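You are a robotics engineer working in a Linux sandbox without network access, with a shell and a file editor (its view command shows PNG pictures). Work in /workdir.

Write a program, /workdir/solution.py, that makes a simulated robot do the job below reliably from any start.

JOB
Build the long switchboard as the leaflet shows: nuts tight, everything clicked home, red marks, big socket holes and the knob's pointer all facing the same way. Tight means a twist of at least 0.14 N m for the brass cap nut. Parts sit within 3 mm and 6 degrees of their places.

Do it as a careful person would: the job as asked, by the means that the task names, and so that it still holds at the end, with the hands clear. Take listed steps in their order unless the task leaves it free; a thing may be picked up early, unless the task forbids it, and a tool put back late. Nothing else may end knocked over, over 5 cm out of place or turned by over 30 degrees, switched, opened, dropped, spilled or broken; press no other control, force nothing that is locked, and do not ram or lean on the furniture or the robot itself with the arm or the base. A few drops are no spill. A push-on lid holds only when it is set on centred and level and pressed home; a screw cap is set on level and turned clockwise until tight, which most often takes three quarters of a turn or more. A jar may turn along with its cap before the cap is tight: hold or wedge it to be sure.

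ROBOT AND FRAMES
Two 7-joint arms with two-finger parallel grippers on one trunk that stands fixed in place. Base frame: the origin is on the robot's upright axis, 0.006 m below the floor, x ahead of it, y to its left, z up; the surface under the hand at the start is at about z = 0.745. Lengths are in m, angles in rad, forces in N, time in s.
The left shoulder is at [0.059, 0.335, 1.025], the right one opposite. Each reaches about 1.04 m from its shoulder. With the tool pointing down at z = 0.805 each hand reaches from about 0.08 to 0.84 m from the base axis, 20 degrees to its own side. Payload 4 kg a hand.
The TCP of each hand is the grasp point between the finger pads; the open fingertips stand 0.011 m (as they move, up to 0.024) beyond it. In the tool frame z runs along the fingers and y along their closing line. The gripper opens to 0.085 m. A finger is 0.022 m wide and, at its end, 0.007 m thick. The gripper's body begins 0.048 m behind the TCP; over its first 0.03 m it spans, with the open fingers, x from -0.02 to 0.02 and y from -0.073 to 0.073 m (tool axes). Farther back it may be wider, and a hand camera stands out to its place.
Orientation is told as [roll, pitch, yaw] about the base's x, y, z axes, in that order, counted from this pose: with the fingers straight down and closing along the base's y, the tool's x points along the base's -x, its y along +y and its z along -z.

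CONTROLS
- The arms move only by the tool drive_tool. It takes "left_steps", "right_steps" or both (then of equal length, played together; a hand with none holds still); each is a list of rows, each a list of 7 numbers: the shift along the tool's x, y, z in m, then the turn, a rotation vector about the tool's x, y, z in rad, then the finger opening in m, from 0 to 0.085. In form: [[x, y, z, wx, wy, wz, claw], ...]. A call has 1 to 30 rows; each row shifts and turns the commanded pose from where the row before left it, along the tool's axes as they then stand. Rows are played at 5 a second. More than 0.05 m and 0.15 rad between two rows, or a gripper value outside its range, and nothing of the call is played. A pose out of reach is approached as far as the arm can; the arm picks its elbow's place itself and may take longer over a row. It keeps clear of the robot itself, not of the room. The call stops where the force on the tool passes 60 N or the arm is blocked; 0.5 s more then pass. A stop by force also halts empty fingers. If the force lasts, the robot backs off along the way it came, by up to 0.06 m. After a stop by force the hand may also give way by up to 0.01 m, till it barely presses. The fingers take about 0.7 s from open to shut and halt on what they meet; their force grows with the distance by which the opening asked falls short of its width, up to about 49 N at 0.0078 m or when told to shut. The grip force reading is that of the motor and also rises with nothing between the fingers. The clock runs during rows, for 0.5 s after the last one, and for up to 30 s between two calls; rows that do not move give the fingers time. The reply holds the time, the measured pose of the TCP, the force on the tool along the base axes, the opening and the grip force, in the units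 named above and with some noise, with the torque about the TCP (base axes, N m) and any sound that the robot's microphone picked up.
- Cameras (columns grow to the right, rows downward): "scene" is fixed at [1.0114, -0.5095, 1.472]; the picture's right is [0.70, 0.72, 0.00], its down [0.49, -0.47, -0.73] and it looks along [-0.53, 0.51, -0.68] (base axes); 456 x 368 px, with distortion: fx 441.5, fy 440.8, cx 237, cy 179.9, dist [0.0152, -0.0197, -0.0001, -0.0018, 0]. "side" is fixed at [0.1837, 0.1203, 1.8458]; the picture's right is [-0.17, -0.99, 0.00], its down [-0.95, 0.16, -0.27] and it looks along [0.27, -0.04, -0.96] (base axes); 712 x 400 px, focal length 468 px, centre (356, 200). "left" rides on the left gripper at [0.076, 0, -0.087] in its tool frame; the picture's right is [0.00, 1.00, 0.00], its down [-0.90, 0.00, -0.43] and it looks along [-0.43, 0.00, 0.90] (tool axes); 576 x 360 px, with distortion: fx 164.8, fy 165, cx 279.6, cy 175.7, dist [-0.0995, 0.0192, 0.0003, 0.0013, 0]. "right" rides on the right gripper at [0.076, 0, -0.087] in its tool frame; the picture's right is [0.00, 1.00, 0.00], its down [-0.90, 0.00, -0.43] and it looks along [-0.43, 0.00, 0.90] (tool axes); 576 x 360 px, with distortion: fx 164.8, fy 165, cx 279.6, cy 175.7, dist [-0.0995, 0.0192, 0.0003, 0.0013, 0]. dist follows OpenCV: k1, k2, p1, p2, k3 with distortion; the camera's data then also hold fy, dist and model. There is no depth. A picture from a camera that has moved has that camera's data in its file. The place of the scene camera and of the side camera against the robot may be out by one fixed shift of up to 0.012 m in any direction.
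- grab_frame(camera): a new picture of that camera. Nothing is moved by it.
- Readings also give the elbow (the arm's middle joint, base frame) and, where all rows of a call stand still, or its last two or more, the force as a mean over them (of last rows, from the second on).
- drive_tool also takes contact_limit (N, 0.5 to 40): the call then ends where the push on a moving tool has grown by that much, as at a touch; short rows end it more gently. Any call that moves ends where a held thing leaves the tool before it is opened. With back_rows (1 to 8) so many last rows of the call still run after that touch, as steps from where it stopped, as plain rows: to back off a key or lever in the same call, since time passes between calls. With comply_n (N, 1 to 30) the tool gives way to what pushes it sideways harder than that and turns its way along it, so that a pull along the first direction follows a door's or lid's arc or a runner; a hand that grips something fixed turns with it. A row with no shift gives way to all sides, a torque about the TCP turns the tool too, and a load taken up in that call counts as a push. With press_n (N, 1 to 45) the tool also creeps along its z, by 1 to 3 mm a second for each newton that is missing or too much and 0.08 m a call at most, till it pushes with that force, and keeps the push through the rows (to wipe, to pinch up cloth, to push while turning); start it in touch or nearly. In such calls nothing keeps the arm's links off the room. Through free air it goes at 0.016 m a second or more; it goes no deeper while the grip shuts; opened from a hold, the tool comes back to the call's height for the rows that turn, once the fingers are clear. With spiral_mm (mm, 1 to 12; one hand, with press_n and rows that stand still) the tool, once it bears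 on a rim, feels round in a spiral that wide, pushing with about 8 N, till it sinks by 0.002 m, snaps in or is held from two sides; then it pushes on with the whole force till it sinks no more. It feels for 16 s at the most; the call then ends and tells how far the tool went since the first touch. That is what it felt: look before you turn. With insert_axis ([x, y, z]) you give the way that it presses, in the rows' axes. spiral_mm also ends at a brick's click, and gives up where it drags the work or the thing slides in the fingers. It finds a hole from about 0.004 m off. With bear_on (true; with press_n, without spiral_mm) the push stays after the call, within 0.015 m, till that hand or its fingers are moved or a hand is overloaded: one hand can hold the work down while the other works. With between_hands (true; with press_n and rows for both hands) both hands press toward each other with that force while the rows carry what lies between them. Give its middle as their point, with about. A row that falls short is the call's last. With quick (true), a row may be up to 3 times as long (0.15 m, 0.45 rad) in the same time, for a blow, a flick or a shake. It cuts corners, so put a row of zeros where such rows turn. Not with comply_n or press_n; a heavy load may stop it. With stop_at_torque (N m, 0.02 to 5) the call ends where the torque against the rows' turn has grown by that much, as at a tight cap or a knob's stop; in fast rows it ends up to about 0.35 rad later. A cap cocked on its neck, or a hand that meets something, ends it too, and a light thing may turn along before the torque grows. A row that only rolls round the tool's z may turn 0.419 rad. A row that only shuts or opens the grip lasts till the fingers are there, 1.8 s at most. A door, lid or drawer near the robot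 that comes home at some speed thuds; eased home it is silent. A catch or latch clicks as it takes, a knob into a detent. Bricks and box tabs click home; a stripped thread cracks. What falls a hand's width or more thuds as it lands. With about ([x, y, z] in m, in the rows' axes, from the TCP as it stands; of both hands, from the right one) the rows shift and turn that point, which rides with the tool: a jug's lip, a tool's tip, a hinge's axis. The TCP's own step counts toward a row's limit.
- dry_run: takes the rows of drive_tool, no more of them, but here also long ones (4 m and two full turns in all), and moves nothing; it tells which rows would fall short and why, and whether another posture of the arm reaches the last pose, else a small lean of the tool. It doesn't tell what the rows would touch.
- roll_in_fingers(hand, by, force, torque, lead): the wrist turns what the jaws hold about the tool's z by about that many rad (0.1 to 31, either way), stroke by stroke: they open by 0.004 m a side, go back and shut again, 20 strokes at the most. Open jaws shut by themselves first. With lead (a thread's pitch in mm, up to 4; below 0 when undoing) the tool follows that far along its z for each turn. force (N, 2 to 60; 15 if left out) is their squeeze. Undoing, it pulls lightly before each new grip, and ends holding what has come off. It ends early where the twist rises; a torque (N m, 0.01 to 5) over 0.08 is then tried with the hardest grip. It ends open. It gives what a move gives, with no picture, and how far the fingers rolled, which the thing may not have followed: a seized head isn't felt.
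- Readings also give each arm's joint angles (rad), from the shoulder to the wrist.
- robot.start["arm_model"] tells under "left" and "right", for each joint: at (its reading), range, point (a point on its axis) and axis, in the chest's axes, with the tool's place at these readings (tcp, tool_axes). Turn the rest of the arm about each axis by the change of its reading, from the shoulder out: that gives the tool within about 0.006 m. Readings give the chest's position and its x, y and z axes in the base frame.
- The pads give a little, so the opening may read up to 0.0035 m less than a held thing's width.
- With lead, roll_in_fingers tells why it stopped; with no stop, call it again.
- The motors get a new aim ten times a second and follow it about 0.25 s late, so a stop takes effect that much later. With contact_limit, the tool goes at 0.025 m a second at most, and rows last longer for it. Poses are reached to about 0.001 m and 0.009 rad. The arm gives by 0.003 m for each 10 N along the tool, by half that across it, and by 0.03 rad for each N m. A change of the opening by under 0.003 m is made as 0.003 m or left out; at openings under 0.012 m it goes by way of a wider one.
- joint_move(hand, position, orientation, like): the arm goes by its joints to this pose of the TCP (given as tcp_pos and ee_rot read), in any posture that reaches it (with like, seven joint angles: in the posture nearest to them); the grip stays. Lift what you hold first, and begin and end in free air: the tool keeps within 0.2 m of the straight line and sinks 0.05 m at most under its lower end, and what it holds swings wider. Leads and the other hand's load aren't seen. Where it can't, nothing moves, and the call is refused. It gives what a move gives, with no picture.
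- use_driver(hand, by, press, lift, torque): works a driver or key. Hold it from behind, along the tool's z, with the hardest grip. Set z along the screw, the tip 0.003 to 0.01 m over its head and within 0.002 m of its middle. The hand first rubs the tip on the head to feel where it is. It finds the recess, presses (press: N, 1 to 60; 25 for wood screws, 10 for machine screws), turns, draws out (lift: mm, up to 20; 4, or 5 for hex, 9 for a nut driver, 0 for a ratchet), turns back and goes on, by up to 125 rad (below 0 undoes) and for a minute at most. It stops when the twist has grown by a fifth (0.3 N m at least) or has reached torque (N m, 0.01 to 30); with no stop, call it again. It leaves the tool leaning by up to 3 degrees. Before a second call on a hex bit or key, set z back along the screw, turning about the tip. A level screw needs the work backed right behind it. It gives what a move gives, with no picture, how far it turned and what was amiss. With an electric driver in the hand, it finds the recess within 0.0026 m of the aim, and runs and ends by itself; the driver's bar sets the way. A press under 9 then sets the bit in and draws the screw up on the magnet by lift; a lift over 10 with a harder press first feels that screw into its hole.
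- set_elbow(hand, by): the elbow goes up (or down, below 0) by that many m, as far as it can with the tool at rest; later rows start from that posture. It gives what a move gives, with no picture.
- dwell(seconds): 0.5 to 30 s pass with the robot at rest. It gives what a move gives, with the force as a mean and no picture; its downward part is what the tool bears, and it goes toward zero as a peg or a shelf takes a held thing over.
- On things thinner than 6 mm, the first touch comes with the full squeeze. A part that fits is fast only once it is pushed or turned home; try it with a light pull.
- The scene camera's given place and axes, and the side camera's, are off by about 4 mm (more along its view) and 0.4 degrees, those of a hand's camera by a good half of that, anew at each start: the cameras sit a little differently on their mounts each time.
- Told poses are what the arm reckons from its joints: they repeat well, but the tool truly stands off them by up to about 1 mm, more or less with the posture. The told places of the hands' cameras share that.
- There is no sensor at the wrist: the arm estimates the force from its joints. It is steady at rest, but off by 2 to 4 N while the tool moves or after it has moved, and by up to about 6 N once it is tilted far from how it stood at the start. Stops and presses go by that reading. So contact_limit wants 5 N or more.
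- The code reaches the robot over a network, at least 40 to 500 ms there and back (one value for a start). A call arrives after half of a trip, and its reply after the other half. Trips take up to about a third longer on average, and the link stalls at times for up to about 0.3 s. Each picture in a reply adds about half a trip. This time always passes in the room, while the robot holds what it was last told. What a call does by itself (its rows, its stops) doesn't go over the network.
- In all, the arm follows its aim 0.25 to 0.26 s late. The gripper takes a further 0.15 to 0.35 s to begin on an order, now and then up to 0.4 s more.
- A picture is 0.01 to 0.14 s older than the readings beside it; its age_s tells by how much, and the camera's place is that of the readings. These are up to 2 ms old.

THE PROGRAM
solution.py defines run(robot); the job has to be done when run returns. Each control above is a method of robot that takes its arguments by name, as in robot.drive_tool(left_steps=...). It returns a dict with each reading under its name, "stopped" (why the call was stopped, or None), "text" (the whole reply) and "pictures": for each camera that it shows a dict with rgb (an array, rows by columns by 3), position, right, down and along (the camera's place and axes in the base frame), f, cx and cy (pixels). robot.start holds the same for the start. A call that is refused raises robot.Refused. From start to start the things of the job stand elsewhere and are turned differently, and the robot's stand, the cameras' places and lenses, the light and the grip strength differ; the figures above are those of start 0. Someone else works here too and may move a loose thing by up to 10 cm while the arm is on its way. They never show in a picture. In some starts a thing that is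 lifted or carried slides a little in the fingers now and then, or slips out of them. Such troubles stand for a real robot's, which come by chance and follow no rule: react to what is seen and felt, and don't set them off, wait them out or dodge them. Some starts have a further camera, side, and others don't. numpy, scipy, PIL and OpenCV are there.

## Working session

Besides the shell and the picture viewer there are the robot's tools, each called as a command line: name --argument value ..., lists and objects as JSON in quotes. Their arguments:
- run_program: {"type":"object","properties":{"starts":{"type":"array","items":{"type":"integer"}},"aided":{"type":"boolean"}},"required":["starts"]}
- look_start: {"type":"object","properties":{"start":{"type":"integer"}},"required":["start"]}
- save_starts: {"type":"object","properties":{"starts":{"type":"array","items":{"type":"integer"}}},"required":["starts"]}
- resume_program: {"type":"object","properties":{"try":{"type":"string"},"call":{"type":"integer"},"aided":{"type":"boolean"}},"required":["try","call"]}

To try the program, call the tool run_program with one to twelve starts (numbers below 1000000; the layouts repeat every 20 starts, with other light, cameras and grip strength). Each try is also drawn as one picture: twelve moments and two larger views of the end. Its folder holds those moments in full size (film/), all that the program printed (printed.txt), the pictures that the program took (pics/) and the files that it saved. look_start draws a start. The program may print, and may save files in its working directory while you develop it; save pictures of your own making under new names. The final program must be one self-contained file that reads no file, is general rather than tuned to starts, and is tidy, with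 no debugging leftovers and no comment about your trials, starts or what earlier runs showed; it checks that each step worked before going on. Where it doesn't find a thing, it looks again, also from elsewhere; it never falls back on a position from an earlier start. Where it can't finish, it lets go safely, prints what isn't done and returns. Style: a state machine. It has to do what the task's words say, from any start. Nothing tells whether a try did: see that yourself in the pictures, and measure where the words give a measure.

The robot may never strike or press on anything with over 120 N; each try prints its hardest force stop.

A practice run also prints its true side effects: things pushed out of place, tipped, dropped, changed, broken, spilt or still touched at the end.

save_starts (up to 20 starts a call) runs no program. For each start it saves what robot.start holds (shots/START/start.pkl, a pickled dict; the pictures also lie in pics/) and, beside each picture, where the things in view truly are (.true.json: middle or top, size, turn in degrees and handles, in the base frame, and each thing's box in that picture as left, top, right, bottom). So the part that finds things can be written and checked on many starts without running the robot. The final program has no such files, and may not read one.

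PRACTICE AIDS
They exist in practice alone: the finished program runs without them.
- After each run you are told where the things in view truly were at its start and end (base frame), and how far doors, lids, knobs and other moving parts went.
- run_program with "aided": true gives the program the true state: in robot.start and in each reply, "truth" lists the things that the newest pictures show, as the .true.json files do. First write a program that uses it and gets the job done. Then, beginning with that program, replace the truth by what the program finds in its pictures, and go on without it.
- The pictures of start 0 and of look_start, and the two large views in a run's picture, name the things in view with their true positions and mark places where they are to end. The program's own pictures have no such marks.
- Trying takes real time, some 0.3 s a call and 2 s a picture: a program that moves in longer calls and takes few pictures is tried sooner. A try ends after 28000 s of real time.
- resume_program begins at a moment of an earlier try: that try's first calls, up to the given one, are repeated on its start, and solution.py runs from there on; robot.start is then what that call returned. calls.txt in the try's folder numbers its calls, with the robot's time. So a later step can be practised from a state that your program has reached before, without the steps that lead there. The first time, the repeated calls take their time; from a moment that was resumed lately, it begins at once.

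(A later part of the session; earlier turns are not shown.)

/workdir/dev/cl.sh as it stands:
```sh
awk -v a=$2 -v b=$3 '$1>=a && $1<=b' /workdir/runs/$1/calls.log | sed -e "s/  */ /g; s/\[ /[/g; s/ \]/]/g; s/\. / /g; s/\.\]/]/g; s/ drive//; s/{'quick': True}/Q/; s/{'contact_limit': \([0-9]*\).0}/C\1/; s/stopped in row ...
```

```bash
cd /workdir; for f in $(grep -l "left the tool" runs/0{19,2[0-58]}*/calls.log); do r=$(basename $(dirname $f)); grep -n "left the tool" $f | grep -v injected | grep -v press_n | while read l; do n=$(echo $l | cut -d: -f2 | cut -d' ' -f1); k=$(awk -v n=$n '$1<=n && /contact_limit.: 10/ {k=$1; t=$2} $1==n {print n-k, $2-t}' $f); echo "$r $n since-lift: $k $(sh dev/cl.sh $r $n $n | cut -c1-70)"; done; done
```

```text
019_start0 289 since-lift: 14 25.4 289 862.8 r 3 [573.3 52 833.2] [0.8 -0.5 -86.1] w 0.0365 F [-0.3, -0.2
019_start0 734 since-lift: 1 1.5 734 1548.8 r 3 [487.5 -434.8 865.7] [0.7 -22.1 94.1] w 0.0435 F [0.9, 
019_start0 1093 since-lift: 17 36 1093 2210.8 l 4 [567 152.1 847.4] [-0.9 0.3 94.5] w 0.0 F [-0.9, 2.0, 
019_start18 681 since-lift: 16 28.4 681 1459.5 r 3 [473.4 -42.6 824.8] [0.4 0 -88.9] w 0.0363 F [-1.2, -0.
019_start18 808 since-lift: 14 22.2 808 1662.6 r 3 [475.3 -107.4 825.3] [-0.4 0 90.9] w 0.0357 F [-0.9, -1
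019_start18 847 since-lift: 18 45.8 847 1735.4 l 3 [476.6 109.1 824.9] [-0.5 0 91.1] w 0.0363 F [1.8, -0.1
019_start18 887 since-lift: 19 37.7 887 1803.3 l 3 [476.1 88.4 825.1] [-0.2 0.2 90.6] w 0.0324 F [1.6, 1.5
019_start18 964 since-lift: 19 46.9 964 1941.6 r 3 [476 -140.5 824.9] [0.4 0 -89] w 0.036 F [-1.6, 0.3, -0
019_start18 1012 since-lift: 28 56.6 1012 2024.5 r 3 [476.4 -139.7 842.1] [-0.6 0.1 90.6] w 0.0012 F [-1.6,
019_start18 1074 since-lift: 16 26.3 1074 2118.6 r 4 [474 106.8 839.2] [0.8 0.1 -88.9] w 0.0012 F [-1.5, 0.
019_start2 311 since-lift: 16 30.5 311 768.9 l 3 [547 64.9 831.5] [0 0.1 93.9] w 0.0365 F [2.0, -1.1, -0.
019_start2 346 since-lift: 16 33.3 346 829.4 l 3 [547.9 42.6 831.1] [0.1 0 93.9] w 0.0365 F [1.6, -1.2, 3
019_start2 382 since-lift: 16 23.9 382 881.2 l 2 [551.5 -26.4 843.4] [0.1 0 94] w 0.0334 F [2.5, -2.2, 0.
019_start2 462 since-lift: 16 28.6 462 1008.9 l 3 [559.4 -116.8 831.5] [0.3 0 94.2] w 0.0361 F [-1.0, -1.
019_start2 536 since-lift: 15 21.9 536 1129.8 l 3 [545.2 89.2 831.7] [0 0 94.1] w 0.0331 F [2.7, -1.3, 4.
019_start2 635 since-lift: 17 25.3 635 1271.1 r 2 [561.8 -151.3 862.5] [0.2 0.1 94.4] w 0.0019 F [1.7, 0.
019_start2 721 since-lift: 16 28.4 721 1396.2 r 3 [543.3 111.6 846] [-0.2 -0.2 -85.7] w 0.0015 F [0.5, -0
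020_start1 266 since-lift: 15 22 266 756.8 r 4 [545.2 82.2 827.3] [-0.1 0 -84.9] w 0.0356 F [-1.5, 1.1,
020_start1 364 since-lift: 14 21.6 364 897.8 l 3 [539.3 135.9 827.6] [0.2 0.2 -84.7] w 0.0364 F [1.1, -0.
020_start1 569 since-lift: 14 20.7 569 1192.2 l 3 [534.4 180.9 827.7] [0 -0.2 95.4] w 0.0359 F [-0.2, -1.
020_start1 607 since-lift: 17 39.8 607 1258.9 l 3 [536.7 159.2 828.5] [0.2 -0.2 95.7] w 0.032 F [-0.7, -0
020_start1 642 since-lift: 15 24.6 642 1309.7 r 3 [557.3 -70.3 827.4] [-0.2 0 -84.6] w 0.0356 F [-0.5, 0.
020_start10 376 since-lift: 15 24.8 376 934.3 l 4 [714.2 47 821.2] [-0.1 4.9 95.8] w 0.0369 F [0.1, -0.4, 
020_start10 597 since-lift: 15 25.7 597 1279.8 l 3 [721.9 15.1 822.4] [-0.3 10.3 95.2] w 0.0364 F [-0.5, -
020_start10 659 since-lift: 15 26.2 659 1370.0 l 3 [722 -7 823] [0.4 -15.2 -84.7] w 0.0356 F [0.9, 0.2, 2.
020_start13 261 since-lift: 15 24.8 261 743.8 r 3 [577.1 -96.8 833.4] [-0.1 0 -96.6] w 0.0368 F [0.4, 0.1,
020_start13 329 since-lift: 15 22.5 329 837.3 l 3 [582.5 -43.2 834.3] [-0.1 0 83.6] w 0.0365 F [1.6, -0.9,
020_start13 365 since-lift: 16 39.5 365 903.1 l 3 [580.1 -65.6 834.6] [0 0.3 83.5] w 0.0331 F [0.3, 0.5, 1
020_start13 446 since-lift: 18 43.4 446 1049.0 l 4 [570.9 -154.2 835.3] [-0.3 5.2 83.2] w 0.0377 F [0.2, 0
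020_start13 482 since-lift: 17 35.8 482 1111.6 l 4 [563.8 -215.6 836.5] [-0.2 15.3 83.2] w 0.0368 F [2.6, 
020_start19 298 since-lift: 14 24.9 298 824.9 l 3 [581.4 63.5 829.7] [0.1 -0.1 94.5] w 0.0364 F [0.3, -2.2
020_start19 332 since-lift: 14 22.4 332 875.7 l 3 [584.4 41.5 829.8] [0.1 -0.2 94.3] w 0.0364 F [0.6, -1.4
020_start19 573 since-lift: 14 24.5 573 1351.5 r 3 [589.3 -23.6 829.6] [0.1 -0.1 -85.7] w 0.0364 F [-0.1, 
020_start19 965 since-lift: 15 36.1 965 1997.2 l 3 [581.2 88.2 829.7] [0.1 -0.1 94.4] w 0.0364 F [1.4, -0.
020_start3 269 since-lift: 3 8.6 269 694.0 r 2 [390.3 82.6 861.6] [0.1 0.3 -88.3] w 0.0409 F [-1.2, -1.
020_start3 422 since-lift: 15 23 422 928.1 r 4 [498.2 -0.2 829.8] [0.1 0 -87.9] w 0.0365 F [-2.0, -1.8,
020_start3 691 since-lift: 16 27.4 691 1352.0 l 3 [494.7 183.8 829.5] [0.3 -0.1 92] w 0.0365 F [-0.4, -1.
020_start3 727 since-lift: 15 27.2 727 1407.4 l 3 [493.8 160.1 829.6] [0 0.1 -87.4] w 0.0365 F [0.0, -1.0
020_start3 762 since-lift: 15 26.9 762 1465.9 r 3 [504.9 -63.2 829.9] [-0.2 -0.1 91.9] w 0.0359 F [0.7, -
020_start4 336 since-lift: 16 38.4 336 851.8 l 3 [569.2 98.2 826.7] [0.3 -0.1 -94.2] w 0.036 F [-1.4, -0.
020_start4 442 since-lift: 15 32.2 442 1002.3 l 3 [563 -9.9 826.4] [0.2 0 -93.9] w 0.0363 F [-0.1, 0.8, -
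020_start4 668 since-lift: 15 20.2 668 1314.3 r 3 [556.4 -76.4 826.7] [0.3 -0.2 -94] w 0.0363 F [1.2, 1.7
020_start4 738 since-lift: 15 35.3 738 1424.5 l 3 [570.6 121.8 826.7] [-0.3 -0.1 86] w 0.0357 F [-0.8, 1.
020_start4 773 since-lift: 15 27.2 773 1477.0 r 3 [555.9 -106.5 826.4] [0.1 0 86.5] w 0.0363 F [1.4, 2.1,
020_start5 263 since-lift: 14 23.7 263 724.2 r 3 [570.1 109.9 834.7] [0 0.1 -89.1] w 0.0355 F [0.0, -0.8,
020_start5 355 since-lift: 14 20.8 355 849.6 l 3 [567.6 162.8 834.9] [-0.2 -0.1 90.6] w 0.036 F [-1.8, -1
020_start7 286 since-lift: 14 24.2 286 754.1 r 3 [623.3 50.1 828.6] [-0.2 -0.1 -83.5] w 0.0365 F [-0.7, 3
020_start7 322 since-lift: 14 24.7 322 811.6 r 3 [633.6 -38.3 828.5] [0.1 0.1 96.8] w 0.0365 F [-2.4, 2.9
020_start7 359 since-lift: 14 25.4 359 872.2 l 3 [613.9 105.2 828.2] [0.1 0 96.3] w 0.0365 F [-1.5, 2.2, 
020_start7 467 since-lift: 16 44.5 467 1069.6 r 3 [629 -5.4 828.6] [0.5 0.1 -83.9] w 0.0358 F [1.2, 0.7, 
020_start7 631 since-lift: 16 32.5 631 1365.1 l 3 [614.6 126 828.5] [0.3 -0.1 -83.2] w 0.0323 F [-2.0, 1.
020_start8 352 since-lift: 15 37.1 352 946.3 r 3 [727.8 -52.2 825.3] [0.2 15.1 -83.4] w 0.0365 F [0.7, 2.
020_start8 387 since-lift: 15 30.5 387 1006.9 l 3 [712.5 88.3 823.1] [0.2 0 -83.3] w 0.0359 F [-0.6, 0.8,
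020_start8 422 since-lift: 14 26 422 1064.0 l 3 [712.3 64.3 823.9] [-0.2 4.8 96.7] w 0.0365 F [-1.3, 2.
020_start8 553 since-lift: 15 35.2 553 1282.5 l 3 [722.4 -19.8 825.1] [-0.1 14.9 96.9] w 0.0367 F [-1.8, 
020_start8 760 since-lift: 17 43.4 760 1640.2 r 3 [735.5 -115.8 824.7] [0.1 10.2 -83.3] w 0.0365 F [1.4, 
020_start9 276 since-lift: 15 20.1 276 749.3 r 4 [486.2 56.7 825] [0.1 0 -84.6] w 0.031 F [0.2, -1.7, 1.2
020_start9 356 since-lift: 14 19 356 852.1 l 3 [473.5 180.1 824.4] [0.1 0 95.6] w 0.036 F [0.7, -1.6, 0
020_start9 550 since-lift: 14 18.6 550 1106.9 l 3 [491.6 21.7 824.7] [0 0.1 95.4] w 0.036 F [0.3, -0.6, 0
020_start9 587 since-lift: 15 22.9 587 1155.5 l 3 [467.6 247.9 825.7] [-0.1 0 -84.4] w 0.0364 F [0.4, -2.
022_start2 54 since-lift: 54 88 54 88.0 l 5 [432.2 84.2 792.9] [-0.1 0.1 93.9] w 0.0479 F [-0.9, -0.8,
022_start2 61 since-lift: 61 99.3 61 99.3 l 5 [432.9 85.1 793.8] [-0.1 0.2 94] w 0.0498 F [-0.4, -0.3, 0
022_start2 67 since-lift: 67 109.8 67 109.8 l 5 [432.6 84.8 791.7] [-0.2 0.2 94.4] w 0.0483 F [1.7, 0.1, 
022_start2 79 since-lift: 79 131.3 79 131.3 r 5 [452.3 -153.4 791.9] [-0.2 -0.3 -86.1] w 0.0509 F [-0.9, 
022_start2 91 since-lift: 91 152 91 152.0 r 5 [450.6 -153.4 793.3] [-0.1 0.1 -85.7] w 0.054 F [0.2, 1.0
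022_start2 97 since-lift: 97 162.5 97 162.5 r 5 [448.6 -154.4 791.7] [0 -0.1 -85.7] w 0.0509 F [0.6, 0.8,
022_start8 55 since-lift: 55 91.7 55 91.7 l 2 [600.9 105.6 795.3] [-0.2 0 96.5] w 0.05 F [-0.1, 0.8, 2.1
022_start8 62 since-lift: 62 103.2 62 103.2 l 2 [600.1 106.1 793.3] [0.2 -0.3 96.6] w 0.0481 F [-0.3, 2.3
022_start8 69 since-lift: 69 114.4 69 114.4 l 2 [598 106 790.5] [0.1 -0.1 96.6] w 0.05 F [-0.8, 0.3, 0.8]
022_start8 81 since-lift: 81 137.6 81 137.6 r 5 [628.1 -121.6 783.5] [-0.1 -0.2 96.6] w 0.0497 F [1.3, 0.
022_start8 99 since-lift: 99 171.2 99 171.2 r 5 [623.6 -121.4 783.5] [0 0 96.5] w 0.0489 F [-2.0, 0.4, 3.
022_start9 55 since-lift: 55 80.5 55 80.5 l 5 [358.9 220.5 785.9] [0 0 95.3] w 0.0482 F [1.2, -1.1, -0.1
022_start9 61 since-lift: 61 89.9 61 89.9 l 5 [361.3 220.6 791.7] [-0.3 -0.1 95.3] w 0.0475 F [0.0, -0.8
022_start9 67 since-lift: 67 99.5 67 99.5 l 5 [360.9 220.5 790.6] [-0.2 0 95.2] w 0.0504 F [-0.8, -2.8, 
022_start9 97 since-lift: 97 145.7 97 145.7 r 5 [379.6 -16.7 783.6] [0 0.3 -84.4] w 0.0482 F [-0.5, -2.1,
023_start20 501 since-lift: 14 20.1 501 847.6 l 3 [577.6 18.4 832.8] [-0.2 0 94.9] w 0.0368 F [1.3, 0.0, 0
023_start20 624 since-lift: 16 25.6 624 1023.2 l 4 [564.9 154 832.9] [0.1 0.2 94.9] w 0.0368 F [0.5, 0.6, 
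023_start20 688 since-lift: 14 20.6 688 1109.2 l 3 [569.8 132.4 833] [0 0.3 95] w 0.0365 F [-0.2, 0.1, 1.5
023_start20 724 since-lift: 15 22 724 1160.8 r 3 [589.6 -103 833.5] [0 0.1 95] w 0.0339 F [2.0, -0.4, 1.
023_start26 254 since-lift: 15 27.4 254 851.3 l 3 [588 101.5 830.2] [0 0.1 85.4] w 0.0371 F [-0.3, -0.5, 0
023_start26 329 since-lift: 14 25.6 329 981.0 l 3 [592.4 156.3 830.4] [0 0 85.3] w 0.0364 F [0.7, -1.5, 1.
023_start26 445 since-lift: 15 33.1 445 1187.5 l 3 [583.5 47.5 830.6] [0 0.1 -94.9] w 0.0357 F [-0.9, 1.4,
023_start26 509 since-lift: 15 36.5 509 1306.3 l 3 [580.6 -16.4 830.3] [-0.3 0 85.6] w 0.0364 F [0.1, -0.3
023_start26 546 since-lift: 16 33.2 546 1375.2 l 3 [597.2 202.1 830.1] [0.1 0 85.7] w 0.036 F [0.0, 1.4, 0
023_start26 581 since-lift: 15 30.6 581 1437.0 l 3 [597.7 180.9 830.1] [-0.1 0.2 85.6] w 0.0364 F [1.3, -0
023_start30 612 since-lift: 16 25.4 612 1362.7 l 4 [716.5 -8.1 823.2] [-0.4 15.5 95.1] w 0.0373 F [-1.9, -
023_start30 741 since-lift: 15 28.6 741 1577.0 l 3 [704.5 148.8 821.2] [-0.1 0.1 96] w 0.0347 F [-1.1, -0.
023_start31 326 since-lift: 14 24.7 326 873.6 l 3 [683.4 120.1 827.5] [0.1 0 93.7] w 0.0341 F [0.9, 0.4, -
023_start31 363 since-lift: 15 25.7 363 933.4 r 3 [688.2 32.4 829.1] [0.2 10.1 -86.2] w 0.0365 F [-0.2, -0
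023_start31 399 since-lift: 14 25.8 399 994.5 l 3 [679.7 175.3 827.4] [-0.2 0 93.3] w 0.0365 F [1.7, -1.1,
023_start31 473 since-lift: 16 36.3 473 1141.9 l 3 [685.5 87.1 827.3] [0 0 93.7] w 0.0365 F [-0.8, -0.9, -
023_start31 598 since-lift: 16 38.1 598 1357.2 l 4 [691.2 -3.7 828.7] [-0.5 5.2 93.6] w 0.0341 F [-1.5, -0
023_start31 674 since-lift: 15 32.7 674 1491.1 l 3 [681 197.5 827.5] [-0.2 0 93.7] w 0.0365 F [0.5, -1.2, 
023_start31 712 since-lift: 15 31.2 712 1558.8 r 3 [695.9 -32.6 827.6] [0.1 0.1 93.6] w 0.0341 F [0.9, -1.
023_start32 562 since-lift: 17 42.6 562 1187.5 l 3 [554.3 43 834.8] [0 0.1 88.9] w 0.036 F [-0.6, 0.6, 0.8
023_start32 693 since-lift: 17 42 693 1396.6 l 3 [557.9 198.5 834.8] [0 0 88.7] w 0.036 F [-0.5, -0.2, 1
023_start32 728 since-lift: 15 24.9 728 1446.9 l 3 [558.4 177.6 835] [0 -0.1 89.1] w 0.034 F [-0.7, -0.1, 
023_start32 764 since-lift: 15 26 764 1501.8 r 3 [555.9 -54.2 835.5] [-0.2 -0.2 89] w 0.0364 F [-1.2, 0.
023_start34 891 since-lift: 15 35.2 891 1956.3 r 3 [471.1 -41.2 822.5] [0.1 0 94] w 0.0364 F [1.6, -0.1, 0
023_start35 207 since-lift: 2 2.2 207 550.1 r 19 [487.1 -416.3 808.2] [8 -30.1 121.7] w 0.0 F [0.6, 1.3,
023_start35 326 since-lift: 14 24.8 326 934.4 r 3 [594.2 -14.6 824.7] [0.1 0.2 -92.6] w 0.0364 F [0.6, -0.
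023_start35 365 since-lift: 17 37.3 365 1009.7 r 3 [590.1 -105.9 824.5] [0.1 0.2 -92.3] w 0.0372 F [-0.4, 
023_start35 644 since-lift: 16 32.7 644 1517.1 l 3 [603.5 89.3 824] [0.1 -0.1 87.5] w 0.036 F [-1.6, 1.8, 
023_start35 681 since-lift: 16 32.8 681 1585.4 l 3 [600.3 67.3 823.9] [-0.1 -0.1 88] w 0.0367 F [0.2, 1.6,
023_start35 719 since-lift: 16 31.7 719 1652.7 r 3 [591.8 -174.3 824.5] [-0.1 -0.3 87.9] w 0.0364 F [-0.9,
023_start36 230 since-lift: 3 4.2 230 640.0 r 2 [395.4 19 862.8] [0.1 0.2 -92] w 0.0412 F [-0.4, -0.1, 0
023_start36 296 since-lift: 14 18.9 296 728.2 r 3 [497.6 14 830.9] [0 0.1 -91.7] w 0.0364 F [-0.7, 0.7, 0.
023_start36 381 since-lift: 14 20.7 381 840.8 r 3 [494.9 -70.9 831.1] [-0.1 0 -91.8] w 0.0356 F [-1.2, 0.4
023_start36 417 since-lift: 16 28.3 417 893.4 l 3 [501.2 69.3 831.6] [-0.1 0.1 -91.7] w 0.0328 F [3.1, -1.
023_start36 492 since-lift: 16 26.1 492 996.6 l 3 [496.1 -16.2 831] [0 -0.1 88.6] w 0.0364 F [1.9, -0.1, 1
023_start36 529 since-lift: 16 37.4 529 1058.6 l 3 [498.4 -38.1 831.4] [0.1 0 88.1] w 0.036 F [1.6, 0.2, 1
023_start36 565 since-lift: 17 39.4 565 1121.8 l 3 [496.6 -102.3 830.9] [0 0.1 88.1] w 0.0364 F [1.8, -0.9
023_start36 718 since-lift: 8 8.9 718 1309.2 l 4 [499.6 85.7 856.7] [1.1 -1 86.2] w 0.0007 F [2.2, 0.0, 
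023_start37 280 since-lift: 16 25.3 280 812.2 r 4 [569.8 -160.1 829.5] [-0.1 -0.1 86.5] w 0.0372 F [-0.8, 
023_start37 620 since-lift: 16 30.9 620 1334.2 l 4 [582.2 5 829.5] [0 0 85.5] w 0.0364 F [-1.2, 0.6, 1.1] 
023_start37 657 since-lift: 15 22.9 657 1387.5 r 4 [565.8 -224.2 829.6] [-0.2 0 -94.2] w 0.0364 F [-1.7, 0
023_start38 299 since-lift: 15 29.7 299 722.7 r 3 [476 -74.8 825.1] [0 0.3 90.5] w 0.0368 F [-0.1, -1.3, -
023_start38 372 since-lift: 17 40.2 372 841.3 l 3 [474.8 41.1 824.8] [0.2 0 90.7] w 0.036 F [0.5, 0.1, 0.1
023_start38 546 since-lift: 16 27.8 546 1104.0 l 3 [477.8 108.1 824.8] [-0.2 -0.1 90.8] w 0.036 F [-0.4, -
023_start39 231 since-lift: 5 6.4 231 670.2 r 4 [586.8 8.1 862.2] [0 0.1 -85.6] w 0.0 F [-1.3, -0.3, 0.4
023_start39 272 since-lift: 18 40.5 272 743.9 l 2 [585.6 8.9 840] [0.1 -0.1 94.5] w 0.036 F [0.3, -0.4, -0
023_start39 347 since-lift: 14 21.7 347 848.7 l 3 [583.5 66.4 829.7] [-0.1 0.1 94.8] w 0.0364 F [0.2, -0.8
023_start39 745 since-lift: 17 41.5 745 1440.5 l 3 [581.5 85.6 829.6] [0 -0.3 -85.6] w 0.0364 F [0.6, -0.4
023_start5 304 since-lift: 15 25.7 304 779.5 r 3 [567.9 108 834.7] [0.1 -0.3 -88.8] w 0.0364 F [-1.7, -0.
023_start5 364 since-lift: 14 20.6 364 860.2 r 3 [568.9 22.6 834.5] [0 0 -88.3] w 0.036 F [-1.6, -1.1, 1.
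023_start5 436 since-lift: 15 28.4 436 969.3 l 3 [567.9 141.3 833.5] [-0.2 0 -88.8] w 0.0364 F [-2.0, -1.
023_start5 471 since-lift: 14 21.4 471 1021.2 l 3 [568.2 76 833.6] [0.1 -0.1 91.4] w 0.0364 F [-3.0, -0.2
023_start5 511 since-lift: 16 36.4 511 1089.5 l 3 [568.6 54.2 833.8] [0.2 -0.1 91.1] w 0.0355 F [-2.1, -1
023_start5 575 since-lift: 17 39.6 575 1191.8 l 3 [571.6 -11.4 833.8] [-0.3 -0.2 91.2] w 0.0364 F [-2.2, 
023_start5 702 since-lift: 15 32.8 702 1406.1 l 3 [569.8 184.9 833.7] [0 -0.1 91] w 0.0367 F [-2.4, -0.6,
025_start41 399 since-lift: 14 26.9 399 1120.8 r 3 [545.8 -3.6 827.8] [0.2 0.1 -84.7] w 0.0365 F [-1.1, -2
025_start41 634 since-lift: 16 32.1 634 1564.9 l 3 [533.1 182.5 828] [0 0 95.4] w 0.0365 F [0.6, -1.1, 2.3
025_start41 709 since-lift: 18 35.1 709 1703.0 r 4 [556.8 -69.4 827.9] [0.1 0 -85] w 0.0368 F [-0.6, -1.2,
025_start43 335 since-lift: 6 13.5 335 903.1 r 4 [500.7 -0.6 859.3] [0.3 -0.1 91.6] w 0.0408 F [-0.2, 0.9
025_start43 517 since-lift: 17 47.8 517 1254.0 l 3 [497.4 32.1 830] [-0.1 0.3 91.6] w 0.0343 F [-0.9, -2.0
025_start43 693 since-lift: 17 34.6 693 1585.6 r 4 [502.7 -64.9 829.6] [0 0.2 91.8] w 0.0365 F [-1.6, -0.4
025_start45 278 since-lift: 15 27.7 278 806.3 r 3 [568.8 109.5 834.3] [0.1 0.3 -88.6] w 0.0333 F [-1.5, -0
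025_start45 373 since-lift: 14 24.9 373 956.4 l 3 [567.2 163.2 833.8] [-0.1 0 91.3] w 0.0369 F [-0.6, 0.6,
025_start45 409 since-lift: 16 36.7 409 1024.9 l 3 [568.3 141.6 833.8] [-0.1 0 -88.6] w 0.0359 F [-0.3, 1.
025_start45 444 since-lift: 15 27.4 444 1082.6 l 3 [568.8 76.5 834.1] [-0.3 0.3 91.5] w 0.0369 F [0.0, 1.1
025_start45 480 since-lift: 16 29.7 480 1142.7 l 3 [571.7 54.9 833.8] [-0.2 0 91.4] w 0.0365 F [-0.8, 0.9,
025_start45 546 since-lift: 16 31.8 546 1252.6 l 3 [572.8 -9.7 833.7] [-0.1 0.2 91.5] w 0.0372 F [-1.1, 1.
025_start47 382 since-lift: 14 20 382 831.7 l 3 [616 82 828.5] [0 0 96.2] w 0.0369 F [-1.4, 0.8, 1.4] ro
025_start47 417 since-lift: 14 20 417 878.1 l 3 [622.9 14.5 828.8] [0.1 -0.1 96.5] w 0.0365 F [0.0, 0.9,
025_start47 455 since-lift: 17 28.7 455 937.6 r 3 [624.2 -5.2 828.3] [-0.1 0.3 -84] w 0.034 F [0.0, -0.5, 
025_start47 628 since-lift: 16 41.2 628 1203.6 l 3 [611.6 128.9 828.4] [0 0 95.9] w 0.0365 F [-0.5, 0.8, 0
025_start48 303 since-lift: 14 19.7 303 784.1 l 4 [712.6 34.4 823.8] [-0.6 5.1 96.8] w 0.0335 F [-2.1, -0.
025_start48 451 since-lift: 18 30.7 451 999.4 l 4 [709.4 70.2 822.9] [0.3 0 -84] w 0.034 F [-0.4, -1.7, 2.
025_start48 725 since-lift: 16 28.9 725 1431.2 l 3 [705 136.9 822.3] [0 0.2 97] w 0.0365 F [-0.6, -0.6, 0.
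025_start48 800 since-lift: 16 24.6 800 1542.1 r 3 [731.2 -109.1 823.2] [0.1 -4.6 96.7] w 0.036 F [0.4, -0
025_start50 398 since-lift: 14 24.1 398 1009.0 l 4 [710.7 45.8 821.5] [-0.1 5.1 95.7] w 0.0363 F [-1.8, -0
025_start50 827 since-lift: 19 35.7 827 1768.0 l 4 [707.4 128 821.1] [-0.4 0 95.3] w 0.0336 F [0.9, -1.3, 
025_start50 864 since-lift: 16 28.1 864 1830.4 r 3 [728.1 -103 822.7] [0.1 5.2 -84.5] w 0.0363 F [-0.6, -0
025_start53 306 since-lift: 14 18.6 306 781.4 r 3 [564.8 -182.6 834.1] [-0.1 0.1 -96.8] w 0.0359 F [-0.2, 
025_start53 379 since-lift: 15 23.3 379 882.1 l 3 [579 -63.8 834.2] [-0.1 0 83.4] w 0.0363 F [-1.1, 0.4, 2
025_start53 414 since-lift: 14 20.1 414 929.0 l 3 [571.1 -128 834.1] [0 0.3 83.4] w 0.0363 F [-0.2, 0.2, 2
025_start53 453 since-lift: 17 42.1 453 999.2 l 3 [568.3 -152.7 834.9] [0 4.9 83.5] w 0.0363 F [0.8, -0.1,
025_start53 603 since-lift: 18 43 603 1223.1 r 3 [584 -22 834.2] [-0.2 -0.1 -97] w 0.0363 F [0.2, -1.5, 
025_start54 247 since-lift: 17 27.2 247 649.7 r 2 [459.3 110.4 832.6] [-0.2 0 -86.2] w 0.0359 F [-1.1, 0.2
025_start54 584 since-lift: 16 28 584 1124.6 r 3 [469.9 -11 822.5] [-0.2 -0.1 -86.3] w 0.0364 F [-2.4, 0
025_start54 622 since-lift: 15 22 622 1175.6 l 3 [455.3 209.7 822.7] [0.1 -0.1 94.1] w 0.0364 F [-1.6, -
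025_start54 657 since-lift: 16 25.5 657 1225.0 l 4 [458.9 189 822.3] [-0.1 0 93.9] w 0.0364 F [-1.0, 0.0, 
025_start55 298 since-lift: 14 24.6 298 841.0 r 3 [596.5 -17 824.6] [-0.1 0 -92.7] w 0.0363 F [-2.4, 0.9, 
025_start55 358 since-lift: 14 25.7 358 940.5 r 3 [592.1 -107.2 824.6] [0.2 -0.3 -92.4] w 0.0363 F [-0.9, 
025_start55 433 since-lift: 15 28.7 433 1072.2 l 3 [597.8 18.3 824.9] [0.1 -0.1 -92.9] w 0.0367 F [-1.6, 0
025_start55 470 since-lift: 16 33.8 470 1139.5 l 3 [594 -51.3 824.6] [0.1 0.1 87.6] w 0.0359 F [-0.7, 0.0,
025_start57 248 since-lift: 17 43.5 248 819.5 r 4 [576.9 -73.4 829.8] [0.1 -0.1 -93.8] w 0.0365 F [-0.8, -
025_start57 473 since-lift: 17 34.4 473 1182.8 r 4 [570.1 -191.7 829.7] [-0.1 -0.2 86.6] w 0.0365 F [-1.3,
025_start59 471 since-lift: 14 24 471 1041.0 r 3 [589 -24.2 829.3] [0 -0.1 -85.8] w 0.0371 F [-0.1, -0.1
025_start59 872 since-lift: 17 26.9 872 1660.7 l 4 [583.1 90 830] [0 -0.1 94.3] w 0.0365 F [-1.0, 0.2, 3.8
028_start1 412 since-lift: 14 21.6 412 964.6 l 3 [534.3 135.2 827.7] [0.2 0.1 -84.5] w 0.0364 F [0.7, -1.
028_start1 742 since-lift: 21 71.9 742 1528.2 l 4 [551.2 30.9 828.1] [0.5 -0.3 -84.6] w 0.0359 F [1.0, 0.
028_start1 919 since-lift: 17 25.5 919 1784.5 l 3 [540.5 183.4 827.7] [-0.1 0.1 95.3] w 0.0359 F [0.4, 0.
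028_start11 743 since-lift: 18 42.4 743 1469.9 l 4 [689.1 -5.2 828] [-0.6 5.6 94.2] w 0.0336 F [0.3, 1.9, 
028_start11 1028 since-lift: 18 34.5 1028 1895.0 r 4 [696 -33.1 828] [0 0.3 94.5] w 0.0364 F [-1.1, -0.5, 0
028_start12 348 since-lift: 16 23.6 348 883.5 r 2 [553.2 98.1 843.8] [-0.2 -0.1 -91.5] w 0.0361 F [1.1, 0.
028_start12 539 since-lift: 14 21.3 539 1151.2 l 3 [553.8 132.4 834.8] [0 0.2 88.8] w 0.0367 F [-0.8, 2.3,
028_start12 854 since-lift: 80 116 854 1619.2 l 3 [552.7 44.9 842.2] [-1.1 20.1 87.4] w 0.0 F [0.3, 2.4, 
028_start12 952 since-lift: 178 257.7 952 1760.9 l 3 [555.9 48.2 840.7] [1.4 28.6 89.5] w 0.0 F [-1.0, 1.9, 
028_start2 491 since-lift: 14 24.6 491 1050.4 r 3 [555.9 -85.1 830.7] [0 0 -85.5] w 0.0365 F [-1.4, 0.3, 
028_start2 569 since-lift: 17 32 569 1176.3 l 3 [545.6 40.6 831.7] [0.1 0.1 94.3] w 0.035 F [1.0, -1.2,
028_start2 641 since-lift: 14 22.3 641 1280.7 l 3 [552.9 -50.4 831.5] [0.1 -0.1 94.4] w 0.0346 F [1.0, -1
028_start2 679 since-lift: 15 24.6 679 1335.5 l 2 [559.7 -117.5 841] [0 0.1 94.5] w 0.0353 F [0.2, -0.4, 
028_start2 716 since-lift: 15 23.2 716 1388.9 l 3 [542.4 110.1 831.6] [0 0 94.3] w 0.0365 F [0.1, -1.7, 1
028_start3 476 since-lift: 14 20.8 476 1014.2 l 3 [490.7 136.8 829.5] [0 0 92] w 0.0336 F [-1.2, -0.4, 1.
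028_start3 891 since-lift: 16 28.1 891 1631.6 l 3 [493.4 181.2 829.6] [0 -0.1 91.8] w 0.0336 F [-0.1, -0.
028_start3 1019 since-lift: 17 29.9 1019 1844.4 r 4 [502.2 -67.4 830] [-0.1 0.2 -87.7] w 0.0365 F [-0.2, -
028_start6 288 since-lift: 15 23.2 288 801.3 l 3 [587.9 102 831.4] [-0.1 0.1 85.4] w 0.036 F [-0.4, 0.8, 
028_start6 523 since-lift: 16 34.4 523 1106.1 l 3 [590.2 134.7 831.9] [-0.1 0 85.5] w 0.0346 F [1.6, 1.4,
028_start6 645 since-lift: 14 21.9 645 1288.2 l 3 [584.9 69.4 831.5] [0.1 0 -94.7] w 0.0346 F [0.1, 0.6, 
028_start6 938 since-lift: 16 25.9 938 1737.8 l 3 [599.7 200.6 831.4] [-0.2 0.1 85.4] w 0.0364 F [1.0, 1.
028_start6 1179 since-lift: 14 20.7 1179 2084.6 r 3 [577.8 -49.7 831.3] [-0.1 -0.2 -94.2] w 0.0364 F [0.5,
028_start8 91 since-lift: 0 0 91 152.4 l 4 C10 [614.6 -6.2 786.7] [-0.3 15.3 96.6] w 0.0632 F [-1.2,
028_start8 344 since-lift: 15 24.9 344 905.5 l 4 [713.4 34.4 825.1] [-0.3 10.3 97] w 0.034 F [-0.7, 2.0, 
028_start8 541 since-lift: 15 26.3 541 1215.6 r 4 [725.3 -51.2 825.5] [-0.8 -15.1 97.1] w 0.0367 F [2.5, 
028_start8 618 since-lift: 17 40.7 618 1349.8 l 4 [709 89.4 823.2] [0.1 -0.3 -83.3] w 0.0343 F [-2.9, 4.1
028_start8 948 since-lift: 17 45.1 948 1922.2 r 3 [727.6 -82.7 825.5] [-0.4 -15.1 97.2] w 0.0365 F [0.3, 
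028_start8 1107 since-lift: 15 26.4 1107 2177.0 r 3 [733.3 -115.5 824.8] [0.4 10.1 -82.7] w 0.0359 F [2.2,
028_start9 877 since-lift: 15 23.9 877 1579.0 l 3 [468.7 248.4 826.3] [-0.2 -0.1 -84.7] w 0.036 F [0.2, -
```

```bash
cd /workdir && wc -l src/*.py
```

```text
    93 src/00_head.py
    60 src/05_hand_shape.py
   102 src/10_camera.py
   121 src/15_edges.py
   295 src/20_arms.py
    88 src/30_board.py
   179 src/35_shapes.py
   160 src/40_bench.py
   200 src/45_recognise.py
   125 src/50_stock.py
   243 src/55_grasps.py
   175 src/60_skills.py
   414 src/70_builder.py
  2255 total
```

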